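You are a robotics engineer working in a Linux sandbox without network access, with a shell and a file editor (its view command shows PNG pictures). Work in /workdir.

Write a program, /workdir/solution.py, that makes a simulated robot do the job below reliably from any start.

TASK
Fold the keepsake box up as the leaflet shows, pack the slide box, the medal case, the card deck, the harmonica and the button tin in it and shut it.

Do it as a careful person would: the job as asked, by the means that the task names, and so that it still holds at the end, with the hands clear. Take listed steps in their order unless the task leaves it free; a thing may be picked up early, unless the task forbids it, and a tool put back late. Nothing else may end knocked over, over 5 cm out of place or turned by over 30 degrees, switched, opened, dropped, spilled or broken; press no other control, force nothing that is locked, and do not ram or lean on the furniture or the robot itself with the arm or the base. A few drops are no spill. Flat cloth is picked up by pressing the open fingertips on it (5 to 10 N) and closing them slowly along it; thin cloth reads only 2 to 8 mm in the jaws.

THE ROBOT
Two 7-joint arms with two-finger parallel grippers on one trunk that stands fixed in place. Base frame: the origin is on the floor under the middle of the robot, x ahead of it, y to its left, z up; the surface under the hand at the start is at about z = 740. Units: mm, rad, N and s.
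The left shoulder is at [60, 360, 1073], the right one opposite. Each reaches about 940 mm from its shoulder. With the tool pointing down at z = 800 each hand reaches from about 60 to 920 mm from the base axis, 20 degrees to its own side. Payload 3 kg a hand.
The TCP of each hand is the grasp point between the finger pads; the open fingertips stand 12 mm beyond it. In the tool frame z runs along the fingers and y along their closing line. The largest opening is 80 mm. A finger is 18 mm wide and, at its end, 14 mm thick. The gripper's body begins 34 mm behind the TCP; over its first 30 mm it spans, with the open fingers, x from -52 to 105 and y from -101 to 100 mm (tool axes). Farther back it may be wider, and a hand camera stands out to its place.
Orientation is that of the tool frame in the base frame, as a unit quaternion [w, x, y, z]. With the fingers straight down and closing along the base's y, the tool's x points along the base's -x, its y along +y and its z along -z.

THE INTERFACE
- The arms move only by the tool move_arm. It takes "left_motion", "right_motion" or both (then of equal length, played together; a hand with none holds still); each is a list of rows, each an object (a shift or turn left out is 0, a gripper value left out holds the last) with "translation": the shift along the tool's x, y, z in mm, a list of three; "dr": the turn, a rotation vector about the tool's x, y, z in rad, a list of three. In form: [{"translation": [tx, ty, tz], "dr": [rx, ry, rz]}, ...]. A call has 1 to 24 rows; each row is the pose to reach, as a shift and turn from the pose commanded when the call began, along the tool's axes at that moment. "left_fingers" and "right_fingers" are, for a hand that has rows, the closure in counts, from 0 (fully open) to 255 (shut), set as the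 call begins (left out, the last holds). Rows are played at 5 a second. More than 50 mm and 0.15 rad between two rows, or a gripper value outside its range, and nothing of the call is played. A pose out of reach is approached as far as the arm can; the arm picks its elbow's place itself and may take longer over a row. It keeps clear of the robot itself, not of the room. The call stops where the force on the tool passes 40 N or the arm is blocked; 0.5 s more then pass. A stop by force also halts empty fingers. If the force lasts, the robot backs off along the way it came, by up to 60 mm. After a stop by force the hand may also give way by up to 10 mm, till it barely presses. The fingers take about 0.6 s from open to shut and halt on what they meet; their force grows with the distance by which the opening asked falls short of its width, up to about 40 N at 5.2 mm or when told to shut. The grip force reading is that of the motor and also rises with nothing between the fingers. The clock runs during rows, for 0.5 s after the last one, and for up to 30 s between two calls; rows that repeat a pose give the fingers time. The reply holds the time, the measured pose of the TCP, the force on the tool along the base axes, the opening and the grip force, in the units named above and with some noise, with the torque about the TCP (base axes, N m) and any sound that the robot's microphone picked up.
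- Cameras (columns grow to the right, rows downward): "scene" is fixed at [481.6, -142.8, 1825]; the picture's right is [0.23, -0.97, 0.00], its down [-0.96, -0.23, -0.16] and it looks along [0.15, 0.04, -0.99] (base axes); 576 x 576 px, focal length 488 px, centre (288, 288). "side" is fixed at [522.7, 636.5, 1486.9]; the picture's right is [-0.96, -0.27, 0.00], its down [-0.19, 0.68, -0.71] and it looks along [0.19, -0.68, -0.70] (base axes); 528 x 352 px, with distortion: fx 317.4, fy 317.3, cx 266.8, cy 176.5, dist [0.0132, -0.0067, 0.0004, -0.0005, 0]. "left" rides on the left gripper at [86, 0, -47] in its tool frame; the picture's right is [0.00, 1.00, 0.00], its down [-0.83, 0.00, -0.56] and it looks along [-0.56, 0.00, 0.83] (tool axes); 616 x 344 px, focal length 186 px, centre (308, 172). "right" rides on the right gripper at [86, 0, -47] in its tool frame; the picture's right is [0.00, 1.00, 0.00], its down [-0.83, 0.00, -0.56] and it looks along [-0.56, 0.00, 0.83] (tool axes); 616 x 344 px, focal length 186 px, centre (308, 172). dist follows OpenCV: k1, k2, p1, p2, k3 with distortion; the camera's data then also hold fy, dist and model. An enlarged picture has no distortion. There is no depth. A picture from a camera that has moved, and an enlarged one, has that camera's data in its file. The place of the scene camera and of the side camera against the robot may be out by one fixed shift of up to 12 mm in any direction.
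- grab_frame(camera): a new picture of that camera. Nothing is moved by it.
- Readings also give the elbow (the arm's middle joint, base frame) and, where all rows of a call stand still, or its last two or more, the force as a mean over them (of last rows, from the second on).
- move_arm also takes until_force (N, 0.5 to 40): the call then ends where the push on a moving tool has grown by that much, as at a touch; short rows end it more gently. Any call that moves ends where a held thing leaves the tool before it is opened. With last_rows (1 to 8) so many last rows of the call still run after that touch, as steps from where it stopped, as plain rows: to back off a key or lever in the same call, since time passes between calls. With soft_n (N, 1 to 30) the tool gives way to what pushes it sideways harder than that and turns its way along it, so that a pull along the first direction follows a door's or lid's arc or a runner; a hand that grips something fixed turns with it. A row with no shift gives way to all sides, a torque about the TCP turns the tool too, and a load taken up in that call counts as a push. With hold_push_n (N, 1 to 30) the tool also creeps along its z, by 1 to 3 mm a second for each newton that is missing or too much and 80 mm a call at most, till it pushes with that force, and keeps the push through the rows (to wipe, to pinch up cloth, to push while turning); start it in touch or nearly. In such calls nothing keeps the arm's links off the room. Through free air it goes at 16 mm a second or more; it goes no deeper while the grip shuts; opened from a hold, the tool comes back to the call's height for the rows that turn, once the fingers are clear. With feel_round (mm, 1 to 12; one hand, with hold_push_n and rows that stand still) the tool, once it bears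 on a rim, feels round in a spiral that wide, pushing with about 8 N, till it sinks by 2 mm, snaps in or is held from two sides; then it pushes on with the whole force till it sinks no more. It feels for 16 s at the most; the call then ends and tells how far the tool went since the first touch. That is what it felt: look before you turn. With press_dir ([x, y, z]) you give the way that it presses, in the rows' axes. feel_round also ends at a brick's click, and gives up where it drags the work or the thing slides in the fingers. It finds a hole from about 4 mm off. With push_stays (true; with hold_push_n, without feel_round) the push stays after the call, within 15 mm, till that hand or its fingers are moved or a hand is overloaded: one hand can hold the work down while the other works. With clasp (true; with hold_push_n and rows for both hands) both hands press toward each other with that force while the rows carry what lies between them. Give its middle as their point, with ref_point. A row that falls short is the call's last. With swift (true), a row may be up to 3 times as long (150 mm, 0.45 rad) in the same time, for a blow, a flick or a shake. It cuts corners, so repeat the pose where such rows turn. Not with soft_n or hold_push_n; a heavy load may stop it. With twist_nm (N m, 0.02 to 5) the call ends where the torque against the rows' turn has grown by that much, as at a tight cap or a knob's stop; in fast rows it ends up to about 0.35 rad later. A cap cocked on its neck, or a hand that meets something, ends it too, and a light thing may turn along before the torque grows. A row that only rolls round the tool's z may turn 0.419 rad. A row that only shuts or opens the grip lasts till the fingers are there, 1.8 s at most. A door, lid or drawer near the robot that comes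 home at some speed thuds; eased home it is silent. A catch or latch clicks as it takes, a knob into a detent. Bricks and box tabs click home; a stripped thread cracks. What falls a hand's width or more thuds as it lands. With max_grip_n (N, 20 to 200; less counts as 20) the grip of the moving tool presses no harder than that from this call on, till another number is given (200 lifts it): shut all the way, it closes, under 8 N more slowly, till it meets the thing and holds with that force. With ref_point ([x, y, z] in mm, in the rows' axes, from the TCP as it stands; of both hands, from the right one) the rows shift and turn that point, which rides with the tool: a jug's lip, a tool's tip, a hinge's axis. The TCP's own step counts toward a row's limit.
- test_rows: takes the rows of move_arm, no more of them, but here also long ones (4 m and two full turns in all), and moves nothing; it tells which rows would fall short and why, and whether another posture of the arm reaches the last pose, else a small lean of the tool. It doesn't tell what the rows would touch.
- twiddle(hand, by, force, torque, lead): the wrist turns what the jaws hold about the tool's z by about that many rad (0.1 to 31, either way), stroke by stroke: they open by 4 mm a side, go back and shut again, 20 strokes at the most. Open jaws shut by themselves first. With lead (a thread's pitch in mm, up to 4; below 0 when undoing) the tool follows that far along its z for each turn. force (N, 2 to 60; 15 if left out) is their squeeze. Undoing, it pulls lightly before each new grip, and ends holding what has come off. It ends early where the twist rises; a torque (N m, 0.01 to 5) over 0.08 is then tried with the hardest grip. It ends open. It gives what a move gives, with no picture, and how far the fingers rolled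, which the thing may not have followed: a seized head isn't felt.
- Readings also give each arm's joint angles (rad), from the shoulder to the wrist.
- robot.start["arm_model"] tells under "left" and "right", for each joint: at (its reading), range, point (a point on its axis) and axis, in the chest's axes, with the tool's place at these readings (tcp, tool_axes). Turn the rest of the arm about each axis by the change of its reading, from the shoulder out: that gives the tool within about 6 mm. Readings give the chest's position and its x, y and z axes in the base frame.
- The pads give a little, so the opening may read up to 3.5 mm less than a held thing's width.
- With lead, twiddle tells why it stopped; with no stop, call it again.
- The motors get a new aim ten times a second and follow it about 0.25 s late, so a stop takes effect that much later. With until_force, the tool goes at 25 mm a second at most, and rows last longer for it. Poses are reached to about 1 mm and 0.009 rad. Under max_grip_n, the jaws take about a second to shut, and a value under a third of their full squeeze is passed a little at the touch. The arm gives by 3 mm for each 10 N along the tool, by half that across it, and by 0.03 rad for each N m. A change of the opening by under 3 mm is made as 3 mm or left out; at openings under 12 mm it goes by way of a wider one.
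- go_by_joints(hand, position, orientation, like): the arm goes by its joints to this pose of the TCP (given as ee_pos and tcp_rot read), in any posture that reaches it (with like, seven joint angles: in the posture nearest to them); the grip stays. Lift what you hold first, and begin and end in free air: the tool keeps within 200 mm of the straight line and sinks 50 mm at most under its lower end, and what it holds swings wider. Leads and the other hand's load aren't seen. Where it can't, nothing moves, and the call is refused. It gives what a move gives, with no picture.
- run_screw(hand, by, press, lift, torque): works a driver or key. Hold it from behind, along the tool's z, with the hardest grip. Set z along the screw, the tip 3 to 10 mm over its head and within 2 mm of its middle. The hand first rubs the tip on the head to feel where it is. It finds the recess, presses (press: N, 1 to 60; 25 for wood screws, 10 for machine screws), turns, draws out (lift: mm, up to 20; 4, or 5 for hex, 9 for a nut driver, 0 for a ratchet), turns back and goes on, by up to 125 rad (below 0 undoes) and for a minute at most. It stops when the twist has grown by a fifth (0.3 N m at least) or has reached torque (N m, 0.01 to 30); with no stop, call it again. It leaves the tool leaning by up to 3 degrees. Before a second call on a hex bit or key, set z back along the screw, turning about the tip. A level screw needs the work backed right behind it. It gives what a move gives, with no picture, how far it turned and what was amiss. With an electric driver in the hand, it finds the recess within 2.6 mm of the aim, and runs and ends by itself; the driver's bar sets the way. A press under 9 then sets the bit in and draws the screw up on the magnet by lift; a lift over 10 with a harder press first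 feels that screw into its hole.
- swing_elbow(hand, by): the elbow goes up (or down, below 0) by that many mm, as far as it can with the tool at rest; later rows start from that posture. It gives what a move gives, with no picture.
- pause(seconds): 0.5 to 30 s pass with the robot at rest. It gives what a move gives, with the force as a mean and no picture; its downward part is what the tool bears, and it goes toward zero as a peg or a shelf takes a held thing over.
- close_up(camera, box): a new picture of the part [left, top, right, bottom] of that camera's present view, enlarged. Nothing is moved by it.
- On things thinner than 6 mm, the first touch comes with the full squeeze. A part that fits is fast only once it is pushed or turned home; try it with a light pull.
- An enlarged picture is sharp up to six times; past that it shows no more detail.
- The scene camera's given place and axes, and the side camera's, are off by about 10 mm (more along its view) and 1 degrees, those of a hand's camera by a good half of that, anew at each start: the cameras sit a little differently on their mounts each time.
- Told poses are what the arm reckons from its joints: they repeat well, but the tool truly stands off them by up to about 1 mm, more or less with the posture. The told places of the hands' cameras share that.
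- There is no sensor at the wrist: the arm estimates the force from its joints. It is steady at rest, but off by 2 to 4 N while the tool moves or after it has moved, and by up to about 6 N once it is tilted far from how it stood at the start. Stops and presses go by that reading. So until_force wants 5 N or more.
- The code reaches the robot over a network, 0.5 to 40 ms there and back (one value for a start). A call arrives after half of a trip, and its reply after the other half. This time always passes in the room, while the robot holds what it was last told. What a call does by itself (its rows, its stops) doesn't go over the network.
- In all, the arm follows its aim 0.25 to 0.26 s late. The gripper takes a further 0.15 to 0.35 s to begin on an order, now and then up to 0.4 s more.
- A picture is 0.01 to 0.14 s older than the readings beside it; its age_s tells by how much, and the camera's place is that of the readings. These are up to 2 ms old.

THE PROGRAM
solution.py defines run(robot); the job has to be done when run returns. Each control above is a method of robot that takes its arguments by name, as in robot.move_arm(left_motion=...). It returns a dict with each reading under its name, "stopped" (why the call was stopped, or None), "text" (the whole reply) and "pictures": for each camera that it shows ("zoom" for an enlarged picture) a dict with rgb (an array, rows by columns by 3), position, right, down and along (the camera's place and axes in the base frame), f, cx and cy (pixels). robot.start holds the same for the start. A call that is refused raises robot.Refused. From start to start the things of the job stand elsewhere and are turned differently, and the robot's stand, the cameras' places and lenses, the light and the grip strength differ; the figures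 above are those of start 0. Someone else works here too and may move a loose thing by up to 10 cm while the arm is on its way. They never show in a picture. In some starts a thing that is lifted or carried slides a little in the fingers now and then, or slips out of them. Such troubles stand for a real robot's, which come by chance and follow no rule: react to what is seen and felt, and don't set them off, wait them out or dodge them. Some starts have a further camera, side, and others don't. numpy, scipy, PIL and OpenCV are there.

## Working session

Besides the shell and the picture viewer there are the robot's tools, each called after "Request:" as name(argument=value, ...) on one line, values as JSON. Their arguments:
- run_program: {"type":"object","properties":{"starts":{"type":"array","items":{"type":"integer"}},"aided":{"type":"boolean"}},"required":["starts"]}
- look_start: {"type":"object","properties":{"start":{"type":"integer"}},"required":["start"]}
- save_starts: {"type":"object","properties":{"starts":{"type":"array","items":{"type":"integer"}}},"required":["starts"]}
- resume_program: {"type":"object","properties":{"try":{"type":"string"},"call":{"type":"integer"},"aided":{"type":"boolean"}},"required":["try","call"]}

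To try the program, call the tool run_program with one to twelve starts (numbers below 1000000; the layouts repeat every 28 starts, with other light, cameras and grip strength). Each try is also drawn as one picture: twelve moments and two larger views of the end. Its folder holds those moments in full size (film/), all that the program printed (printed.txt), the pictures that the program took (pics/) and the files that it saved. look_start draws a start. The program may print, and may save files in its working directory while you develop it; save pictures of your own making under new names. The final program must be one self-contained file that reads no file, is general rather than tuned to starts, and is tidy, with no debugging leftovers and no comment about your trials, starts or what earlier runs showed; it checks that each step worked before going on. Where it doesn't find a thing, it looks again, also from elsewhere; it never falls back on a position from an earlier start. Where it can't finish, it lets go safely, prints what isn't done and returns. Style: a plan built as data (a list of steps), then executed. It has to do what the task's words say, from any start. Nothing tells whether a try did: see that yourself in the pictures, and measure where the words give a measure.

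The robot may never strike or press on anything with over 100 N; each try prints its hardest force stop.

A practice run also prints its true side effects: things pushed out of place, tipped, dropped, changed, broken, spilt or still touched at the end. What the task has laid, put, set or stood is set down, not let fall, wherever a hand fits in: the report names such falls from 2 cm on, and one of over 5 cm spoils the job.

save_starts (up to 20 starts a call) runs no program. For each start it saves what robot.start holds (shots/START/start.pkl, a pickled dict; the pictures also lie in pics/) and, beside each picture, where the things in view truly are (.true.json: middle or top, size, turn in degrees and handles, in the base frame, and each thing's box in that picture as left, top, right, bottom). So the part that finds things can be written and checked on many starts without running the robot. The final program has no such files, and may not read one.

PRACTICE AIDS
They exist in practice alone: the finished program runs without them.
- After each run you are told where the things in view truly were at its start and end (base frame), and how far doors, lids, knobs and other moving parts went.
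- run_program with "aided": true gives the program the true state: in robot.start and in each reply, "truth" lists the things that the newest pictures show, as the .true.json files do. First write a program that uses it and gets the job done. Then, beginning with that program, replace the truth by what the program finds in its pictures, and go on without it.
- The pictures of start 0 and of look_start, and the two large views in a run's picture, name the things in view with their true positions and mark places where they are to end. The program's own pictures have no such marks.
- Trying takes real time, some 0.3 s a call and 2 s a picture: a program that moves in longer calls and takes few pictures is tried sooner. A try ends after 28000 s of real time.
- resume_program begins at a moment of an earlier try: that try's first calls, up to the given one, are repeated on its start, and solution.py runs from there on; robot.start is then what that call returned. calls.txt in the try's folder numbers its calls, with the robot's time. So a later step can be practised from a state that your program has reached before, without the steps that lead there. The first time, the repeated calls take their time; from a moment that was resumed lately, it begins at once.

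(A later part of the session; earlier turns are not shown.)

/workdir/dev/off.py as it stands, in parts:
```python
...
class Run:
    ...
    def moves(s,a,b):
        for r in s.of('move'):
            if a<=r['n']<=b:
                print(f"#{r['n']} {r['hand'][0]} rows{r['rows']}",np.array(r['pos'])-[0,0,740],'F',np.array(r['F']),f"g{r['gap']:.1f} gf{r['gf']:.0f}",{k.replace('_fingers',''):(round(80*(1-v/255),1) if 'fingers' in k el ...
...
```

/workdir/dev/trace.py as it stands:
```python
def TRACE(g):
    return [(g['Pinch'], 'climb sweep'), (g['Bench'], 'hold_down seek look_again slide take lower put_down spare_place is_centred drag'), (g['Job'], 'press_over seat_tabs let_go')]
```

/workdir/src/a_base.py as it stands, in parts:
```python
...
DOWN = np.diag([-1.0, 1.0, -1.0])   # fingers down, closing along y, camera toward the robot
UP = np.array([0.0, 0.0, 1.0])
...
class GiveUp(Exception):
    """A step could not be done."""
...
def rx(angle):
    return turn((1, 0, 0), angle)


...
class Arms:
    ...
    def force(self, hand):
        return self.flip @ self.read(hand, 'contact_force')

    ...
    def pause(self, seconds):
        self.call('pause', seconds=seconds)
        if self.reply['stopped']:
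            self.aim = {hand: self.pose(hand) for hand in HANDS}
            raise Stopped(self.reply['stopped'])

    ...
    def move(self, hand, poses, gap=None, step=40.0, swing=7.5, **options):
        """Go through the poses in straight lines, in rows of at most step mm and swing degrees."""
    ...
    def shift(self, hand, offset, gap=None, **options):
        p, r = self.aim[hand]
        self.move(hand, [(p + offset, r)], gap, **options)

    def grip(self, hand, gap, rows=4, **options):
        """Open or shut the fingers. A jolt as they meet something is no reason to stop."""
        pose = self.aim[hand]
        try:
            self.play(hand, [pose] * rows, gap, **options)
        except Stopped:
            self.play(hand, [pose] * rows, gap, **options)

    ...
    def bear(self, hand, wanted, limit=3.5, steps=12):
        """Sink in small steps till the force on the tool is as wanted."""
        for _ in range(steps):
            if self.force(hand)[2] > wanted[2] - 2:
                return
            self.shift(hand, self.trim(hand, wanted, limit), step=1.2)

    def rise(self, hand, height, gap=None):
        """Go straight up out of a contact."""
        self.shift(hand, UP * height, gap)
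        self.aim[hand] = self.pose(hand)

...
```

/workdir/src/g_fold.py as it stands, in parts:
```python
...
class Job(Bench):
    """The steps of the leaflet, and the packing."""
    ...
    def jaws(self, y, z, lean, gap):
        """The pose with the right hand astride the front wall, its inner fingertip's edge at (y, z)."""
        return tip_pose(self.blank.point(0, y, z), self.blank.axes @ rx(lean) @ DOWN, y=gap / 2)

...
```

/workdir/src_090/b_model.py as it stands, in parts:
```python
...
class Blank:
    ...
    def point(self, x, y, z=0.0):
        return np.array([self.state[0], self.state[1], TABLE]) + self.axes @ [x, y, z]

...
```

```bash
cd /workdir; cat > dev/x1.py <<'EOF'


def _seat(self):
    arms, blank = self.arms, self.blank
    clicks = arms.clicks

    def pinch(lean):
        return blank.point(0, -103.2, 26), blank.axes @ rx(lean) @ DOWN
    arms.move('right', [self.jaws(-78, 14, -12, 35)], gap=35, step=8, swing=3.5)
    for rnd in range(3):
        arms.move('right', [pinch(-12)] * 5, gap=0, step=3, max_grip_n=24)
        for _ in range(4):
            if arms.clicks == clicks:
                arms.move('right', [pinch(3), pinch(3), pinch(-12), pinch(-12)], swing=2)
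        if arms.clicks > clicks:
            break
        if arms.gap('right') > 14:
            arms.grip('right', 32, max_grip_n=200)
            continue
        arms.grip('right', 16, max_grip_n=200)
        arms.move('right', [pinch(0)], swing=4)
        wanted = arms.force('right') + 28 * UP
        arms.bear('right', wanted, limit=3)
        arms.grip('right', 26)
        for _ in range(5):
            arms.shift('right', blank.axes @ [0, 2.5, 0], step=1)
            arms.bear('right', wanted, limit=2, steps=2)
        arms.pause(3)
        for gap in (20, 15, 11):
            if arms.clicks == clicks:
                arms.grip('right', gap)
                arms.bear('right', wanted, limit=2, steps=2)
        arms.shift('right', 9 * UP, step=3)
        if arms.clicks > clicks:
            break
    arms.grip('right', 32 if arms.clicks > clicks else 80, max_grip_n=200)
    arms.rise('right', 70)
    raise GiveUp(f'clicks {arms.clicks - clicks}')


Job.seat_tabs = _seat
Job.let_go = lambda self: None
EOF
python3 dev/mk.py resume=090_start9:13 until="raise the far wing" extra=x1.py; grep -A12 "STEP 11" runs/090_start9/log.txt | cut -c1-170; grep -A12 "STEP 11" runs/088_start9/log.txt | cut -c1-170
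```

```text
resume 090_start9 call 585 roll the inner wall into its slots
#444 593s STEP 11 crease the inner wall (real 811)
#452 605s   measure ok [1.0, 0.65, 0.56] 0.2s at 598 -29 0.7 err 0.1 -0.2 -0.3 | NS=89/90 nfe=85/84 nbe=88/87 FS=89/88 ffe=85/84 fbe=88/87
#452 605s  > climb
#481 642s  < climb T 598 -29 1 WT=5 IW=10 NS=90 nfe=84 nbe=87 FS=88 ffe=84 fbe=87
#489 649s   measure ok [1.0, 0.55] 0.1s at 597 -31 0.4 err 0.3 0.4 -0.6 | WT=14/5 IW=0/10 NS=89/90 nfe=85/84 nbe=88/87 FS=90/88 ffe=85/84 fbe=87/87
#489 649s  > climb
#520 688s  < climb T 597 -32 0 WT=7 IW=26 NS=90 nfe=84 nbe=87 FS=88 ffe=84 fbe=87
#528 695s   measure ok [0.91] 0.1s at 595 -33 0.0 err -0.4 0.7 0.0 | WT=29/7 IW=0/26 NS=89/90 nfe=85/84 nbe=88/87 FS=89/88 ffe=85/84 fbe=87/87
#528 695s  > sweep 112.4
#545 718s  < sweep 112.4 T 597 -32 0 WT=10 IW=58 NS=90 nfe=84 nbe=87 FS=88 ffe=83 fbe=87
#553 725s   measure ok [0.72, 0.57, 0.56] 0.4s at 597 -34 0.0 err 0.6 0.5 0.0 | WT=66/10 IW=0/58 NS=89/90 nfe=85/84 nbe=88/87 FS=90/88 ffe=85/83 fbe=87/87
#553 725s STEP 12 raise the front wall (real 980)
#553 725s  > hold_down left 220
#436 569s STEP 11 crease the inner wall (real 1018)
#444 581s   measure ok [1.0, 0.64, 0.54] 0.2s at 600 -31 1.3 err 0.4 0.6 0.3 | NS=89/89 nfe=85/83 nbe=88/87 FS=90/89 ffe=85/82 fbe=88/87
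#444 581s  > climb
#469 614s   STOP move_arm stopped in row 3 (right hand): the force on the tool passed its limit at 40 N (the readings are | T 602 -31 2 WT=9 IW=6 NS=89 nfe=83 nbe=87 FS=8
#477 621s   measure ok [0.95, 0.53] 0.2s at 601 -31 1.5 err 0.4 -0.3 0.5 | WT=14/9 IW=0/6 NS=89/89 nfe=85/83 nbe=88/87 FS=90/89 ffe=85/82 fbe=88/87
#477 621s  > climb
#505 658s  < climb T 603 -31 2 WT=14 IW=16 NS=89 nfe=83 nbe=87 FS=89 ffe=82 fbe=87
#513 665s   measure ok [0.98, 0.4] 0.1s at 599 -33 1.3 err 0.2 0.4 0.3 | WT=28/14 IW=0/16 NS=89/89 nfe=85/83 nbe=88/87 FS=90/89 ffe=85/82 fbe=88/87
#513 665s  > sweep 112.4
#529 687s  < sweep 112.4 T 601 -32 1 WT=42 IW=23 NS=89 nfe=83 nbe=87 FS=89 ffe=82 fbe=86
#537 695s   measure ok [0.81, 0.58, 0.58] 0.5s at 600 -32 1.0 err -0.8 0.8 -0.0 | WT=62/42 IW=0/23 NS=89/89 nfe=85/83 nbe=88/87 FS=90/89 ffe=85/82 fbe=88/86
#537 695s STEP 12 raise the front wall (real 1211)
#537 695s  > hold_down left 220
```

Request:
resume_program(try="090_start9", call=585, aided=true)

```text
start 9: the program ran to its end; ended at 854 s after 33 calls; force stops 0; side effects: none; picture: runs/092_start9/film.png
truly, at the start (base frame, mm): keepsake box middle [686.0, -140.0, 741.0], turned 17.0 degrees; slide box middle [682.0, 366.0, 750.0], turned 25.0 degrees; keepsake box inside top [685.0, -138.0, 743.0], turned 17.0 degrees; medal case middle [798.0, 274.0, 750.0], turned -54.0 degrees; card deck middle [608.0, -513.0, 749.0], turned -35.0 degrees; harmonica middle [704.0, -427.0, 749.0], turned 4.0 degrees; button tin middle [855.0, -440.0, 750.0], turned 39.0 degrees; keepsake box left front ear middle [604.0, -304.0, 741.0], turned to -0.0 degrees (shut 90.0, open 0.0); keepsake box lid middle [608.0, 107.0, 741.0], turned to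 0.0 degrees (shut 90.0, open 0.0); keepsake box left side middle [564.0, -178.0, 741.0], turned to 0.0 degrees (shut 90.0, open 0.0); keepsake box lid flap middle [572.0, 224.0, 741.0], turned to 0.0 degrees (shut 90.0, open 0.0); keepsake box right lid wing middle [719.0, 146.0, 741.0], turned to 0.0 degrees (shut 90.0, open 0.0); keepsake box left lid wing middle [495.0, 76.0, 741.0], turned to 0.0 degrees (shut 90.0, open 0.0); keepsake box back wall middle [646.0, -14.0, 741.0], turned to -0.0 degrees (shut 90.0, open 0.0); keepsake box right back ear middle [767.0, 24.0, 741.0], turned to 0.0 degrees (shut 90.0, open 0.0); keepsake box left back ear middle [525.0, -52.0, 741.0], turned to 0.0 degrees (shut 90.0, open 0.0)
truly, at the end (base frame, mm): keepsake box middle [596.0, -35.0, 742.0], turned 0.0 degrees; slide box middle [680.0, 470.0, 750.0], turned 1.0 degrees; keepsake box inside top [596.0, -33.0, 743.0], turned 0.0 degrees; medal case middle [803.0, 410.0, 750.0], turned 0.0 degrees; card deck middle [608.0, -513.0, 749.0], turned -35.0 degrees; harmonica middle [704.0, -427.0, 749.0], turned 4.0 degrees; button tin middle [855.0, -440.0, 750.0], turned 39.0 degrees; keepsake box inner wall middle [595.0, -154.0, 801.0], turned to 80.0 degrees (shut 90.0, open 0.0); keepsake box wall top middle [595.0, -174.0, 785.0], turned to 16.2 degrees (shut 90.0, open 0.0); keepsake box front wall middle [595.0, -157.0, 762.0], turned to 52.1 degrees (shut 90.0, open 0.0); keepsake box left front ear middle [523.0, -139.0, 767.0], turned to 87.7 degrees (shut 90.0, open 0.0); keepsake box right front ear middle [667.0, -139.0, 767.0], turned to 87.7 degrees (shut 90.0, open 0.0); keepsake box lid middle [598.0, 225.0, 741.0], turned to 0.0 degrees (shut 90.0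, open 0.0); keepsake box back wall middle [597.0, 98.0, 742.0], turned to -0.0 degrees (shut 90.0, open 0.0); keepsake box left side middle [495.0, -34.0, 767.0], turned to 90.4 degrees (shut 90.0, open 0.0); keepsake box right side middle [697.0, -35.0, 767.0], turned to 90.4 degrees (shut 90.0, open 0.0)
truly, parts that move: keepsake box left front ear turns from 90 (shut) to 0 (open) degrees: -0 at the start, -0 to 90.1 on the way, 87.7 at the end; keepsake box lid turns from 90 (shut) to 0 (open) degrees: 0 at the start, -2.1 to 0.4 on the way, 0 at the end; keepsake box left side turns from 90 (shut) to 0 (open) degrees: 0 at the start, 0 to 90.4 on the way, 90.4 at the end; keepsake box lid flap turns from 90 (shut) to 0 (open) degrees: 0 at the start, 0 to 0 on the way, 0 at the end; keepsake box right lid wing turns from 90 (shut) to 0 (open) degrees: 0 at the start, 0 to 0.1 on the way, 0.1 at the end; keepsake box left lid wing turns from 90 (shut) to 0 (open) degrees: 0 at the start, 0 to 0 on the way, 0 at the end; keepsake box back wall turns from 90 (shut) to 0 (open) degrees: -0 at the start, -3.4 to 0.2 on the way, -0 at the end; keepsake box right back ear turns from 90 (shut) to 0 (open) degrees: 0 at the start, 0 to 86.6 on the way, 86.6 at the end
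GAVE UP roll the inner wall into its slots clicks 0 call 618 t 854
```

```bash
cd /workdir/dev; python3 -c "
from off import *
R=Run('092_start9'); R.moves(596,690)" | cut -c1-200; grep -H -E "^#[0-9]+ [0-9]+s +< (sweep|climb).*WT" ../runs/08[5-9]_*/log.txt ../runs/090_*/log.txt | grep -v "FW=" | awk '{split($1,a,"/"); s=""; for(i=1;i<=NF;i++) if($i ~ /^(WT|IW)=/) s=s" "$i; o[a[3]]=o[a[3]]" |"s} END{for(k in o) print k, o[k]}' | sort
```

```text
#596 r rows3 [ 595.2 -124.9   37.2] F [0.4 0.8 3.1] g31.6 gf0 {'right': 32.9} T 597 -31 0 FW=89 WT=20 IW=122 nfe=90 ffe=90 
#597 l rows3 [594.8 183.  125.9] F [ 0.6 -0.1 -3.2] g0.0 gf31 {} T 596 -32 0 FW=89 WT=20 IW=123 NS=88 nfe=90 FS=87 ffe=90 
#598 r rows5 [ 595.1 -124.8   28.4] F [ 1.2 -1.1  0.7] g35.4 gf2 {'right': 35.1} T 597 -33 0 FW=90 WT=18 IW=128 NS=88 nfe=90 FS=87 ffe=90 
#599 r rows8 [ 595.4 -136.2   24.4] F [ 0.9  0.2 -0.6] g26.7 gf22 {'max_grip_n': 24, 'right': 0.0} T 596 -40 0 FW=90 WT=28 IW=130 BW=-1 NS=88 nfe=90 FS=88 ffe=90 
#600 r rows18 [ 595.3 -135.6   25. ] F [ 2.2 -0.7 -0.8] g25.2 gf21 {} T 597 -38 0 tilt2 FW=90 WT=31 IW=130 BW=-2 LID=-2 NS=89 nfe=90 FS=88 ffe=90 
#601 r rows18 [ 595.2 -135.9   24.6] F [ 0.6 -0.5 -0.7] g24.4 gf23 {} T 596 -38 0 tilt2 FW=90 WT=32 IW=130 BW=-3 LID=-2 NS=89 nfe=90 FS=89 ffe=90 
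#602 r rows18 [ 594.9 -135.8   24.9] F [ 0.2 -1.5 -0.4] g24.4 gf22 {} T 596 -37 0 tilt3 FW=90 WT=32 IW=130 BW=-3 LID=-2 NS=89 nfe=90 FS=89 ffe=90 
#603 r rows18 [ 595.2 -135.7   25.1] F [ 0.3  0.7 -0.4] g24.4 gf22 {} T 596 -37 0 tilt3 FW=90 WT=32 IW=130 BW=-3 LID=-2 NS=89 nfe=90 FS=89 ffe=90 
#604 r rows4 [ 595.3 -135.5   24.8] F [ 1.   0.7 -0.8] g31.0 gf6 {'max_grip_n': 200, 'right': 32.0} T 596 -41 0 tilt1 FW=89 WT=22 IW=129 NS=89 nfe=90 FS=89 ffe=90 
#605 r rows5 [ 595.1 -135.6   25. ] F [ 0.7  0.  -0.1] g26.7 gf22 {'max_grip_n': 24, 'right': 0.0} T 596 -39 0 tilt2 FW=90 WT=24 IW=134 BW=-2 LID=-1 NS=90 nfe=90 FS=89 ffe=90 
#606 r rows18 [ 594.8 -135.3   25. ] F [ 0.8 -1.2 -1.7] g25.2 gf20 {} T 596 -38 0 tilt2 FW=90 WT=28 IW=133 BW=-3 LID=-2 NS=90 nfe=90 FS=90 ffe=90 
#607 r rows18 [ 594.9 -135.6   24.7] F [ 0.4 -1.  -1. ] g24.4 gf22 {} T 596 -37 0 tilt2 FW=90 WT=30 IW=132 BW=-3 LID=-2 NS=90 nfe=90 FS=90 ffe=90 
#608 r rows18 [ 594.8 -135.5   24.8] F [ 0.9 -0.6 -1.5] g24.4 gf21 {} T 595 -37 0 tilt3 FW=90 WT=30 IW=132 BW=-3 LID=-2 NS=90 nfe=90 FS=90 ffe=90 
#609 r rows18 [ 595.1 -136.    24.6] F [ 0.4  0.7 -1. ] g24.1 gf24 {} T 596 -37 0 tilt3 FW=91 WT=30 IW=133 BW=-3 LID=-2 NS=90 nfe=90 FS=90 ffe=90 
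#610 r rows4 [ 595.1 -135.9   24.8] F [ 0.1  0.1 -0.9] g31.3 gf5 {'max_grip_n': 200, 'right': 32.0} T 596 -42 0 FW=89 WT=22 IW=129 NS=90 nfe=90 FS=90 ffe=90 
#611 r rows5 [ 594.7 -135.6   24.5] F [ 0.3 -0.5  0.6] g25.2 gf22 {'max_grip_n': 24, 'right': 0.0} T 595 -38 0 tilt2 FW=91 WT=26 IW=134 BW=-3 LID=-2 NS=90 nfe=90 FS=90 ffe=90 
#612 r rows18 [ 595.  -135.8   24.9] F [ 0.6  1.4 -0.6] g24.4 gf22 {} T 596 -38 0 tilt3 FW=91 WT=29 IW=133 BW=-3 LID=-2 NS=90 nfe=90 FS=90 ffe=90 
#613 r rows18 [ 595.1 -135.9   24.7] F [-1.2 -0.6 -2. ] g24.1 gf22 {} T 596 -38 0 tilt3 FW=91 WT=29 IW=133 BW=-3 LID=-2 NS=90 nfe=90 FS=90 ffe=90 
#614 r rows18 [ 595.  -135.8   24.9] F [ 0.7 -0.1  0.2] g24.1 gf22 {} T 595 -37 0 tilt3 FW=91 WT=29 IW=133 BW=-3 LID=-2 NS=90 nfe=90 FS=90 ffe=90 
#615 r rows18 [ 595.1 -135.7   24.6] F [-0.1  1.2 -1.1] g24.1 gf21 {} T 596 -37 0 tilt3 FW=91 WT=29 IW=133 BW=-3 LID=-2 NS=90 nfe=90 FS=90 ffe=90 
#616 r rows4 [ 595.2 -135.6   24.5] F [-0.4  0.6 -1.4] g31.6 gf6 {'max_grip_n': 200, 'right': 32.0} T 596 -42 0 FW=89 WT=22 IW=128 NS=90 nfe=90 FS=90 ffe=90 
#617 r rows4 [ 595.5 -135.6   26.3] F [1.1 0.5 0.5] g80.0 gf0 {'max_grip_n': 200, 'right': 80.0} T 596 -35 0 FW=58 WT=18 IW=98 NS=90 nfe=88 FS=90 ffe=88 
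#618 r rows2 [ 594.7 -136.    95. ] F [ 1.   1.3 -2.1] g80.0 gf0 {} T 596 -35 0 FW=52 WT=16 IW=80 NS=90 nfe=88 FS=90 ffe=88 
085_start0  | WT=11 IW=-1 | WT=20 | WT=60 IW=4 | WT=60 IW=1
085_start10  | WT=12 IW=-1 | WT=22 | WT=56 IW=4 | WT=66 IW=1
085_start12  | WT=12 IW=-1 | WT=14 | WT=25 | WT=59 IW=1
085_start3  | WT=12 IW=-1 | WT=22 | WT=62 IW=4 | WT=61 IW=1
087_start1  | WT=7 IW=-1 | WT=17 | WT=28 | WT=67 IW=2
087_start2  | WT=4 IW=-1 | WT=14 IW=-1 | WT=24 | WT=58 IW=1
087_start4  | WT=12 IW=-1 | WT=22 | WT=61 IW=4 | WT=65 IW=1
087_start6  | WT=12 IW=-1 | WT=22 | WT=62 IW=4 | WT=65 IW=1
087_start7  | WT=2 IW=-1 | WT=10 IW=4 | WT=19 IW=11 | WT=50 IW=12
087_start8  | WT=8 IW=-1 | WT=19 | WT=30 | WT=61 IW=1
088_start0  | WT=13 IW=-1 | WT=24 | WT=58 IW=1
088_start10  | WT=12 IW=-1 | WT=22 | WT=55 IW=4 | WT=64 IW=1
088_start11  | WT=22 | WT=65 IW=3 | WT=62 IW=1
088_start12  | WT=12 IW=-1 | WT=23 | WT=62 IW=4 | WT=65 IW=1
088_start13  | WT=3 IW=-1 | WT=14 IW=-1 | WT=24 | WT=62 IW=1
088_start28  | WT=25 | WT=60 IW=1
088_start36  | WT=10 IW=5 | WT=19 IW=10 | WT=55 IW=12
088_start5  | WT=12 IW=-1 | WT=21 | WT=61 IW=4 | WT=65 IW=1
088_start7  | WT=1 | WT=23 | WT=61 IW=4 | WT=57 IW=1
088_start9  | WT=14 IW=16 | WT=42 IW=23
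090_start0  | WT=21 | WT=61 IW=4 | WT=59 IW=1
090_start1  | WT=12 IW=-1 | WT=22 | WT=62 IW=4 | WT=65 IW=1
090_start2  | WT=12 IW=-1 | WT=23 | WT=61 IW=3 | WT=60 IW=1
090_start3  | WT=12 IW=-1 | WT=22 | WT=62 IW=4 | WT=62 IW=1
090_start4  | WT=10 IW=6 | WT=17 IW=14 | WT=51 IW=18
090_start40  | WT=12 IW=-1 | WT=22 | WT=57 IW=4 | WT=65 IW=1
090_start6  | WT=12 IW=-1 | WT=22 | WT=58 IW=3 | WT=63 IW=1
090_start7  | WT=5 IW=2 | WT=48 IW=15 | WT=52 IW=11
090_start8  | WT=17 | WT=58 IW=4 | WT=61 IW=1
090_start9  | WT=5 IW=10 | WT=7 IW=26 | WT=10 IW=58
```

```bash
cd /workdir; cat > dev/x1.py <<'EOF'


def _seat(self):
    arms, blank = self.arms, self.blank
    clicks = arms.clicks

    def pinch(lean):
        return blank.point(0, -103.2, 26), blank.axes @ rx(lean) @ DOWN
    arms.move('right', [self.jaws(-78, 14, -12, 35)], gap=35, step=8, swing=3.5)
    for rnd in range(3):
        arms.move('right', [pinch(-12)] * 5, gap=0, step=3, max_grip_n=24)
        for _ in range(2):
            if arms.clicks == clicks:
                arms.move('right', [pinch(3), pinch(3), pinch(-12), pinch(-12)], swing=2)
        if arms.clicks > clicks:
            break
        gap = arms.gap('right') + 5
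        arms.grip('right', gap, max_grip_n=200)
        arms.move('right', [pinch(0)], swing=4)
        wanted = arms.force('right') + 30 * UP
        arms.bear('right', wanted, limit=3)
        arms.grip('right', gap + 12)
        for _ in range(6):
            arms.shift('right', blank.axes @ [0, 2.5, 0], step=1)
            arms.bear('right', wanted, limit=2, steps=2)
        arms.pause(3)
        arms.grip('right', gap)
        arms.shift('right', 9 * UP, step=3)
        if arms.clicks > clicks:
            break
    arms.grip('right', 32 if arms.clicks > clicks else 80, max_grip_n=200)
    arms.rise('right', 70)
    raise GiveUp(f'clicks {arms.clicks - clicks}')


Job.seat_tabs = _seat
Job.let_go = lambda self: None
EOF
python3 dev/mk.py resume=090_start9:13 until="raise the far wing" extra=x1.py
```

```text
resume 090_start9 call 585 roll the inner wall into its slots
```

Request:
resume_program(try="090_start9", call=585, aided=true)

```text
start 9: the program ran to its end; ended at 918 s after 93 calls; force stops 1, the hardest at 40 N; side effects: none; picture: runs/093_start9/film.png
truly, at the start (base frame, mm): keepsake box middle [686.0, -140.0, 741.0], turned 17.0 degrees; slide box middle [682.0, 366.0, 750.0], turned 25.0 degrees; keepsake box inside top [685.0, -138.0, 743.0], turned 17.0 degrees; medal case middle [798.0, 274.0, 750.0], turned -54.0 degrees; card deck middle [608.0, -513.0, 749.0], turned -35.0 degrees; harmonica middle [704.0, -427.0, 749.0], turned 4.0 degrees; button tin middle [855.0, -440.0, 750.0], turned 39.0 degrees; keepsake box left front ear middle [604.0, -304.0, 741.0], turned to -0.0 degrees (shut 90.0, open 0.0); keepsake box lid middle [608.0, 107.0, 741.0], turned to 0.0 degrees (shut 90.0, open 0.0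); keepsake box left side middle [564.0, -178.0, 741.0], turned to 0.0 degrees (shut 90.0, open 0.0); keepsake box lid flap middle [572.0, 224.0, 741.0], turned to 0.0 degrees (shut 90.0, open 0.0); keepsake box right lid wing middle [719.0, 146.0, 741.0], turned to 0.0 degrees (shut 90.0, open 0.0); keepsake box left lid wing middle [495.0, 76.0, 741.0], turned to 0.0 degrees (shut 90.0, open 0.0); keepsake box back wall middle [646.0, -14.0, 741.0], turned to -0.0 degrees (shut 90.0, open 0.0); keepsake box right back ear middle [767.0, 24.0, 741.0], turned to 0.0 degrees (shut 90.0, open 0.0); keepsake box left back ear middle [525.0, -52.0, 741.0], turned to 0.0 degrees (shut 90.0, open 0.0)
truly, at the end (base frame, mm): keepsake box middle [593.0, -11.0, 742.0], turned 0.0 degrees; slide box middle [680.0, 470.0, 750.0], turned 1.0 degrees; keepsake box inside top [593.0, -9.0, 743.0], turned 0.0 degrees; medal case middle [803.0, 410.0, 750.0], turned 0.0 degrees; card deck middle [608.0, -513.0, 749.0], turned -35.0 degrees; harmonica middle [704.0, -427.0, 749.0], turned 4.0 degrees; button tin middle [855.0, -440.0, 750.0], turned 39.0 degrees; keepsake box inner wall middle [593.0, -133.0, 804.0], turned to 78.2 degrees (shut 90.0, open 0.0); keepsake box wall top middle [593.0, -151.0, 785.0], turned to 9.6 degrees (shut 90.0, open 0.0); keepsake box front wall middle [593.0, -134.0, 762.0], turned to 51.9 degrees (shut 90.0, open 0.0); keepsake box left front ear middle [521.0, -115.0, 766.0], turned to 88.4 degrees (shut 90.0, open 0.0); keepsake box right front ear middle [665.0, -115.0, 766.0], turned to 88.4 degrees (shut 90.0, open 0.0); keepsake box back wall middle [594.0, 121.0, 742.0], turned to -0.0 degrees (shut 90.0, open 0.0); keepsake box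 lid middle [594.0, 248.0, 741.0], turned to 0.0 degrees (shut 90.0, open 0.0); keepsake box right back ear middle [666.0, 94.0, 766.0], turned to 86.2 degrees (shut 90.0, open 0.0); keepsake box left back ear middle [521.0, 94.0, 766.0], turned to 86.6 degrees (shut 90.0, open 0.0)
truly, parts that move: keepsake box left front ear turns from 90 (shut) to 0 (open) degrees: -0 at the start, -0 to 144.8 on the way, 88.4 at the end; keepsake box lid turns from 90 (shut) to 0 (open) degrees: 0 at the start, -2.9 to 0.3 on the way, 0 at the end; keepsake box left side turns from 90 (shut) to 0 (open) degrees: 0 at the start, 0 to 91.5 on the way, 91.4 at the end; keepsake box lid flap turns from 90 (shut) to 0 (open) degrees: 0 at the start, 0 to 0 on the way, 0 at the end; keepsake box right lid wing turns from 90 (shut) to 0 (open) degrees: 0 at the start, 0 to 0.1 on the way, 0.1 at the end; keepsake box left lid wing turns from 90 (shut) to 0 (open) degrees: 0 at the start, 0 to 0 on the way, 0 at the end; keepsake box back wall turns from 90 (shut) to 0 (open) degrees: -0 at the start, -4.3 to 1.6 on the way, -0 at the end; keepsake box right back ear turns from 90 (shut) to 0 (open) degrees: 0 at the start, 0 to 86.6 on the way, 86.2 at the end
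GAVE UP roll the inner wall into its slots clicks 0 call 678 t 918
```

```bash
cd /workdir/dev; python3 -c "
from off import *
R=Run('093_start9'); R.moves(598,720)" | cut -c1-200 | sed 's/NS=.*//'
```

```text
#598 r rows5 [ 596.  -124.3   28.8] F [ 1.  -2.3  1.7] g35.4 gf2 {'right': 35.1} T 596 -32 0 FW=90 WT=18 IW=128 
#599 r rows8 [ 596.2 -135.3   24.9] F [ 1.2 -0.6  0.2] g26.7 gf22 {'max_grip_n': 24, 'right': 0.0} T 596 -39 0 FW=90 WT=28 IW=130 
#600 r rows18 [ 596.2 -136.    25.7] F [ 1.2  0.3 -0.3] g25.5 gf21 {} T 597 -39 0 tilt1 FW=90 WT=30 IW=130 BW=-2 LID=-1 
#601 r rows18 [ 596.1 -135.3   25.9] F [ 0.2 -0.3 -0.8] g24.9 gf24 {} T 596 -38 0 tilt1 FW=90 WT=31 IW=130 BW=-2 LID=-1 
#602 r rows4 [ 596.2 -135.6   25.4] F [0.  0.7 0.5] g30.2 gf8 {'max_grip_n': 200, 'right': 29.8} T 596 -41 0 FW=90 WT=22 IW=130 
#603 r rows3 [ 595.9 -135.4   25.4] F [0.6 0.1 0. ] g31.3 gf8 {} T 595 -41 0 tilt4 FW=89 WT=20 IW=128 BW=-4 LID=-3 
#604 r rows1 [ 595.4 -134.9   25.9] F [ 0.4 -0.2 -0.5] g30.4 gf8 {} T 595 -40 0 tilt4 FW=89 WT=20 IW=129 BW=-4 LID=-3 
#605 r rows3 [ 594.7 -134.7   25.1] F [ 0.7  0.  -1.2] g31.0 gf6 {} T 595 -41 0 tilt1 FW=89 WT=21 IW=127 BW=-1 
#606 r rows3 [ 595.4 -136.    24.9] F [-1.3 -0.7  3.3] g31.0 gf5 {} T 595 -42 0 tilt1 FW=89 WT=21 IW=127 
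#607 r rows3 [ 595.5 -135.8   24.9] F [-0.8 -1.8  9.1] g31.0 gf6 {} T 595 -42 0 FW=89 WT=21 IW=127 
#608 r rows3 [ 595.5 -135.8   24.8] F [-1.6 -0.5 14.7] g31.0 gf6 {} T 596 -42 0 FW=89 WT=21 IW=127 
#609 r rows3 [ 595.6 -135.7   24.8] F [-0.6 -1.9 20.5] g31.0 gf6 {} T 596 -42 0 FW=89 WT=21 IW=127 
#610 r rows3 [ 595.7 -135.7   24.8] F [-0.8  0.2 24.3] g31.0 gf5 {} T 596 -42 0 FW=89 WT=21 IW=127 
#611 r rows2 [ 595.7 -135.7   24.7] F [-1.5 -2.  28.9] g31.0 gf6 {} T 596 -42 0 FW=89 WT=21 IW=127 
#612 r rows4 [ 595.8 -135.7   24.9] F [ 0.5 -1.6 -0.8] g41.8 gf0 {'right': 42.0} T 596 -34 0 FW=64 WT=16 IW=95 
#613 r rows3 [ 595.3 -136.4   19.3] F [ 4.1 -4.3 17.3] g41.8 gf0 {} T 595 -31 0 FW=60 WT=20 IW=100 
#614 r rows2 [ 595.3 -136.4   19.2] F [ 2.6 -5.2 21.7] g41.8 gf0 {} T 595 -31 0 FW=60 WT=20 IW=100 
#615 r rows2 [ 595.4 -136.4   19.2] F [-0.1 -4.4 26.4] g41.8 gf0 {} T 595 -31 0 FW=60 WT=20 IW=100 
#616 r rows3 [ 595.4 -136.2   19.2] F [-0.8 -8.5 27.1] g41.8 gf0 {} T 595 -31 0 FW=60 WT=21 IW=100 
#617 r rows2 [ 595.4 -136.1   19.1] F [-0.3 -6.5 28.6] g41.8 gf0 {} T 595 -31 0 FW=59 WT=21 IW=100 
#618 r rows3 [ 595.4 -135.8   18.9] F [ -0.8 -10.6  29.3] g41.8 gf0 {} T 595 -31 0 FW=59 WT=22 IW=99 
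#619 r rows3 [ 595.8 -132.    19. ] F [-0.5 -9.4 27.3] g41.8 gf0 {} T 596 -27 0 FW=59 WT=22 IW=99 
#620 r rows2 [ 595.8 -131.9   19. ] F [ 2.1 -7.9 26.4] g41.8 gf0 {} T 596 -27 0 FW=59 WT=22 IW=99 
#621 r rows2 [ 595.8 -131.9   19. ] F [-1.  -5.1 28.8] g41.8 gf0 {} T 596 -27 0 FW=59 WT=22 IW=99 
#622 r rows3 [ 595.8 -131.7   19. ] F [-1.3 -9.7 29.4] g41.8 gf0 {} T 596 -27 0 FW=59 WT=22 IW=99 
#623 r rows3 [ 596.1 -131.6   19. ] F [ -2.1 -14.1  30.1] g41.8 gf0 {} T 596 -26 0 FW=59 WT=22 IW=99 
#625 r rows4 [ 596.6 -129.9   19.3] F [-1.6 -1.7  0.7] g29.9 gf1 {'right': 29.8} T 595 -20 0 FW=59 WT=20 IW=101 
#626 r rows4 [ 596.9 -129.7   19.2] F [  3.  -11.4  31.4] g29.9 gf1 {'right': 29.8} T 595 -20 0 FW=59 WT=20 IW=101 
#627 r rows3 [ 594.3 -127.6   19.1] F [ 4.9 -4.5 11.9] g29.9 gf1 {} T 593 -18 0 FW=59 WT=20 IW=101 
#628 r rows10 [ 595.5 -135.6   25.7] F [-0.6  1.6  1. ] g27.0 gf24 {'max_grip_n': 24, 'right': 0.0} T 594 -23 0 tilt1 FW=62 WT=18 IW=103 
#629 r rows18 [ 595.5 -135.5   25.9] F [-0.9 -1.2 -1.1] g27.0 gf24 {} T 594 -23 0 tilt1 FW=63 WT=17 IW=103 
#630 r rows18 [ 595.1 -136.5   26. ] F [ 0.1 -0.5  0. ] g26.7 gf24 {} T 594 -24 0 tilt1 FW=63 WT=17 IW=104 
#631 r rows4 [ 595.  -136.4   26.3] F [-0.3 -0.7 -0.7] g31.9 gf0 {'max_grip_n': 200, 'right': 31.7} T 594 -24 0 FW=61 WT=17 IW=101 
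#632 r rows3 [ 594.8 -135.5   25.8] F [ 0.5 -0.9 -1.1] g31.9 gf0 {} T 594 -22 0 FW=55 WT=17 IW=98 
#633 r rows3 [ 594.4 -136.4   22.8] F [-0.7  0.1  0.7] g31.9 gf0 {} T 594 -22 0 FW=54 WT=18 IW=101 
#634 r rows3 [ 593.9 -136.3   20.3] F [-0.7  0.6  1.5] g31.9 gf0 {} T 594 -22 0 FW=53 WT=18 IW=104 
#635 r rows3 [ 594.2 -136.    20. ] F [-0.8  0.4  6.7] g31.9 gf0 {} T 594 -22 0 FW=53 WT=18 IW=104 
#636 r rows3 [ 594.2 -135.8   19.9] F [-1.5  0.2 12.3] g31.9 gf0 {} T 594 -22 0 FW=54 WT=18 IW=104 
#637 r rows3 [ 594.  -135.5   19.8] F [-1.9  0.2 17.9] g31.9 gf0 {} T 594 -22 0 FW=54 WT=18 IW=104 
#638 r rows3 [ 594.  -135.    19.6] F [-2.1  0.  23.6] g31.9 gf0 {} T 594 -22 0 FW=54 WT=18 IW=104 
#639 r rows2 [ 594.1 -134.6   19.4] F [-1.1  2.3 25.1] g31.9 gf0 {} T 594 -22 0 FW=54 WT=18 IW=104 
#640 r rows2 [ 594.1 -134.3   19.3] F [-0.9  0.6 27.1] g31.9 gf0 {} T 594 -22 0 FW=55 WT=18 IW=104 
#641 r rows4 [ 594.1 -134.3   19.9] F [-1.1 -1.3 -1. ] g43.8 gf0 {'right': 43.6} T 593 -22 0 FW=55 WT=18 IW=103 
#642 r rows3 [ 594.5 -133.7   19.2] F [-1.9 -4.5 24.8] g43.8 gf0 {} T 593 -22 0 FW=55 WT=18 IW=104 
#643 r rows2 [ 594.2 -133.1   18.9] F [-0.9 -2.3 26.3] g43.8 gf0 {} T 593 -22 0 FW=56 WT=18 IW=104 
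#644 r rows1 [ 594.2 -132.9   18.9] F [ 0.9  0.4 25.8] g43.8 gf0 {} T 593 -22 0 FW=56 WT=18 IW=104 
#645 r rows3 [ 594.3 -132.    18.8] F [-0.1 -4.2 27.1] g43.8 gf0 {} T 593 -22 0 FW=57 WT=18 IW=104 
#646 r rows3 [ 594.3 -131.8   18.8] F [-1.  -9.  28.2] g43.8 gf0 {} T 593 -22 0 FW=57 WT=18 IW=103 
#647 r rows3 [ 594.3 -131.5   18.9] F [ -1.6 -13.5  29.5] g43.8 gf0 {} T 593 -22 0 FW=58 WT=18 IW=103 
#648 r rows3 [ 594.4 -128.6   18.9] F [ -2.9 -12.4  32.2] g43.8 gf0 {} T 593 -19 0 FW=58 WT=18 IW=103 
#649 r rows3 [ 594.3 -127.4   18.9] F [ -2.7 -14.5  31.8] g43.8 gf0 {} T 593 -18 0 FW=58 WT=19 IW=102 
#651 r rows4 [ 594.3 -127.    18.9] F [ -1.  -13.2  31.4] g31.9 gf0 {'right': 31.7} T 593 -18 0 FW=58 WT=21 IW=100 
#652 r rows3 [ 593.  -124.3   19. ] F [ 4.8 -4.  11.2] g31.9 gf0 {} T 592 -15 0 FW=58 WT=21 IW=100 
#653 r rows11 [ 595.2 -136.2   25.9] F [-0.7 -0.2  0.5] g24.4 gf23 {'max_grip_n': 24, 'right': 0.0} T 594 -20 0 FW=58 WT=11 IW=109 
#654 r rows18 [ 596.7 -134.4   29.2] F [1.3 2.7 2.5] g22.3 gf24 {} T 595 -14 0 tilt2 FW=52 WT=1 IW=121 BW=2 nfe=145 nbe=87 ffe=145 fbe=86 
#655 r rows18 [ 596.3 -134.7   29. ] F [-0.2  0.5  3.4] g22.0 gf24 {} T 595 -15 0 tilt1 FW=52 WT=-1 IW=123 BW=2 nfe=134 nbe=87 ffe=134 fbe=86 
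#656 r rows4 [ 596.3 -134.6   29.2] F [ 0.3 -1.2 -0.6] g27.3 gf0 {'max_grip_n': 200, 'right': 27.0} T 595 -14 0 FW=54 WT=11 IW=107 nfe=88 nbe=87 ffe=88 fbe=86 
#657 r rows3 [ 594.8 -136.1   25.8] F [ 0.1  0.6 -1.2] g26.7 gf1 {} T 595 -13 0 FW=45 WT=12 IW=106 nfe=88 nbe=87 ffe=88 fbe=86 
#658 r rows3 [ 594.4 -136.3   23.2] F [1.3 0.1 2.2] g26.7 gf0 {} T 594 -13 0 FW=45 WT=13 IW=107 nfe=88 nbe=87 ffe=88 fbe=86 
#659 r rows3 [ 594.2 -136.1   20.7] F [0.9 0.1 3.5] g26.4 gf0 {} T 594 -13 0 FW=44 WT=13 IW=110 nfe=88 nbe=87 ffe=88 fbe=86 
#660 r rows3 [ 594.3 -136.2   20.1] F [ 0.1 -0.3  8. ] g26.4 gf0 {} T 594 -13 0 FW=44 WT=13 IW=110 nfe=88 nbe=87 ffe=88 fbe=86 
#661 r rows3 [ 594.3 -136.1   20. ] F [-0.7  0.9 13.8] g26.4 gf0 {} T 594 -13 0 FW=44 WT=13 IW=110 nfe=88 nbe=87 ffe=88 fbe=86 
#662 r rows3 [ 594.4 -136.    19.8] F [-0.9  0.6 19.5] g26.4 gf0 {} T 594 -13 0 FW=44 WT=13 IW=110 nfe=88 nbe=87 ffe=88 fbe=86 
#663 r rows3 [ 594.4 -135.9   19.7] F [-2.9 -0.3 24. ] g26.4 gf0 {} T 594 -13 0 FW=44 WT=13 IW=110 nfe=88 nbe=87 ffe=88 fbe=86 
#664 r rows2 [ 594.5 -135.8   19.6] F [-2.1  0.  27.5] g26.4 gf0 {} T 594 -13 0 FW=44 WT=13 IW=110 nfe=88 nbe=87 ffe=88 fbe=86 
#665 r rows4 [ 594.4 -135.4   19.8] F [-1.2  0.   2.8] g38.6 gf0 {'right': 38.9} T 594 -14 0 FW=45 WT=14 IW=110 nfe=88 nbe=87 ffe=88 fbe=86 
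#666 r rows3 [ 594.5 -135.3   19.7] F [-4.1 -4.4 27.7] g38.6 gf0 {} T 594 -14 0 FW=45 WT=14 IW=110 nfe=90 nbe=87 ffe=90 fbe=86 
#667 r rows3 [ 594.5 -134.7   19.5] F [-2.1 -6.8 26.8] g38.6 gf0 {} T 594 -14 0 FW=46 WT=14 IW=110 nfe=96 nbe=87 ffe=96 fbe=86 
#668 r rows2 [ 594.5 -134.2   19.5] F [-1.7 -5.7 26.6] g38.6 gf0 {} T 594 -14 0 FW=46 WT=14 IW=110 nfe=101 nbe=87 ffe=101 fbe=86 
#669 r rows1 [ 594.3 -133.9   19.4] F [-2.2 -3.3 28.7] g38.6 gf0 {} T 594 -14 0 FW=46 WT=14 IW=110 nfe=103 nbe=87 ffe=103 fbe=86 
#670 r rows3 [ 594.3 -133.4   19.4] F [-0.1 -6.3 28.3] g38.6 gf0 {} T 594 -13 0 FW=47 WT=14 IW=110 nfe=107 nbe=87 ffe=107 fbe=86 
#671 r rows3 [ 594.3 -132.3   19. ] F [-2.  -9.2 29. ] g38.6 gf0 {} T 594 -13 0 FW=48 WT=14 IW=110 nfe=115 nbe=87 ffe=115 fbe=86 
#672 r rows3 [ 594.7 -129.7   19.1] F [-2.1 -8.7 28.7] g38.6 gf0 {} T 594 -12 0 FW=49 WT=14 IW=110 nfe=123 nbe=87 ffe=123 fbe=86 
#673 r rows3 [ 594.7 -128.6   19. ] F [ -0.4 -11.4  26.9] g38.6 gf0 {} T 594 -12 0 FW=50 WT=14 IW=109 nfe=130 nbe=87 ffe=130 fbe=86 
#675 r rows4 [ 594.7 -126.7   19.4] F [-2.4 -7.5 27.3] g28.7 gf9 {'right': 27.0} T 594 -12 0 FW=53 WT=13 IW=109 
#676 r rows3 [ 592.5 -125.7   19.3] F [ 3.3 -3.6  9.5] g27.3 gf3 {} T 593 -10 0 FW=53 WT=13 IW=109 nfe=136 nbe=87 ffe=136 fbe=86 
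#677 r rows4 [ 592.3 -125.8   19.7] F [-2.1  0.5  0.6] g80.0 gf0 {'max_grip_n': 200, 'right': 80.0} T 593 -11 0 FW=54 WT=13 IW=108 
#678 r rows2 [ 589.7 -124.9   84.9] F [ 1.   0.5 -1.7] g80.0 gf0 {} T 593 -11 0 FW=52 WT=10 IW=78 nfe=88 nbe=87 ffe=88 fbe=86 
```

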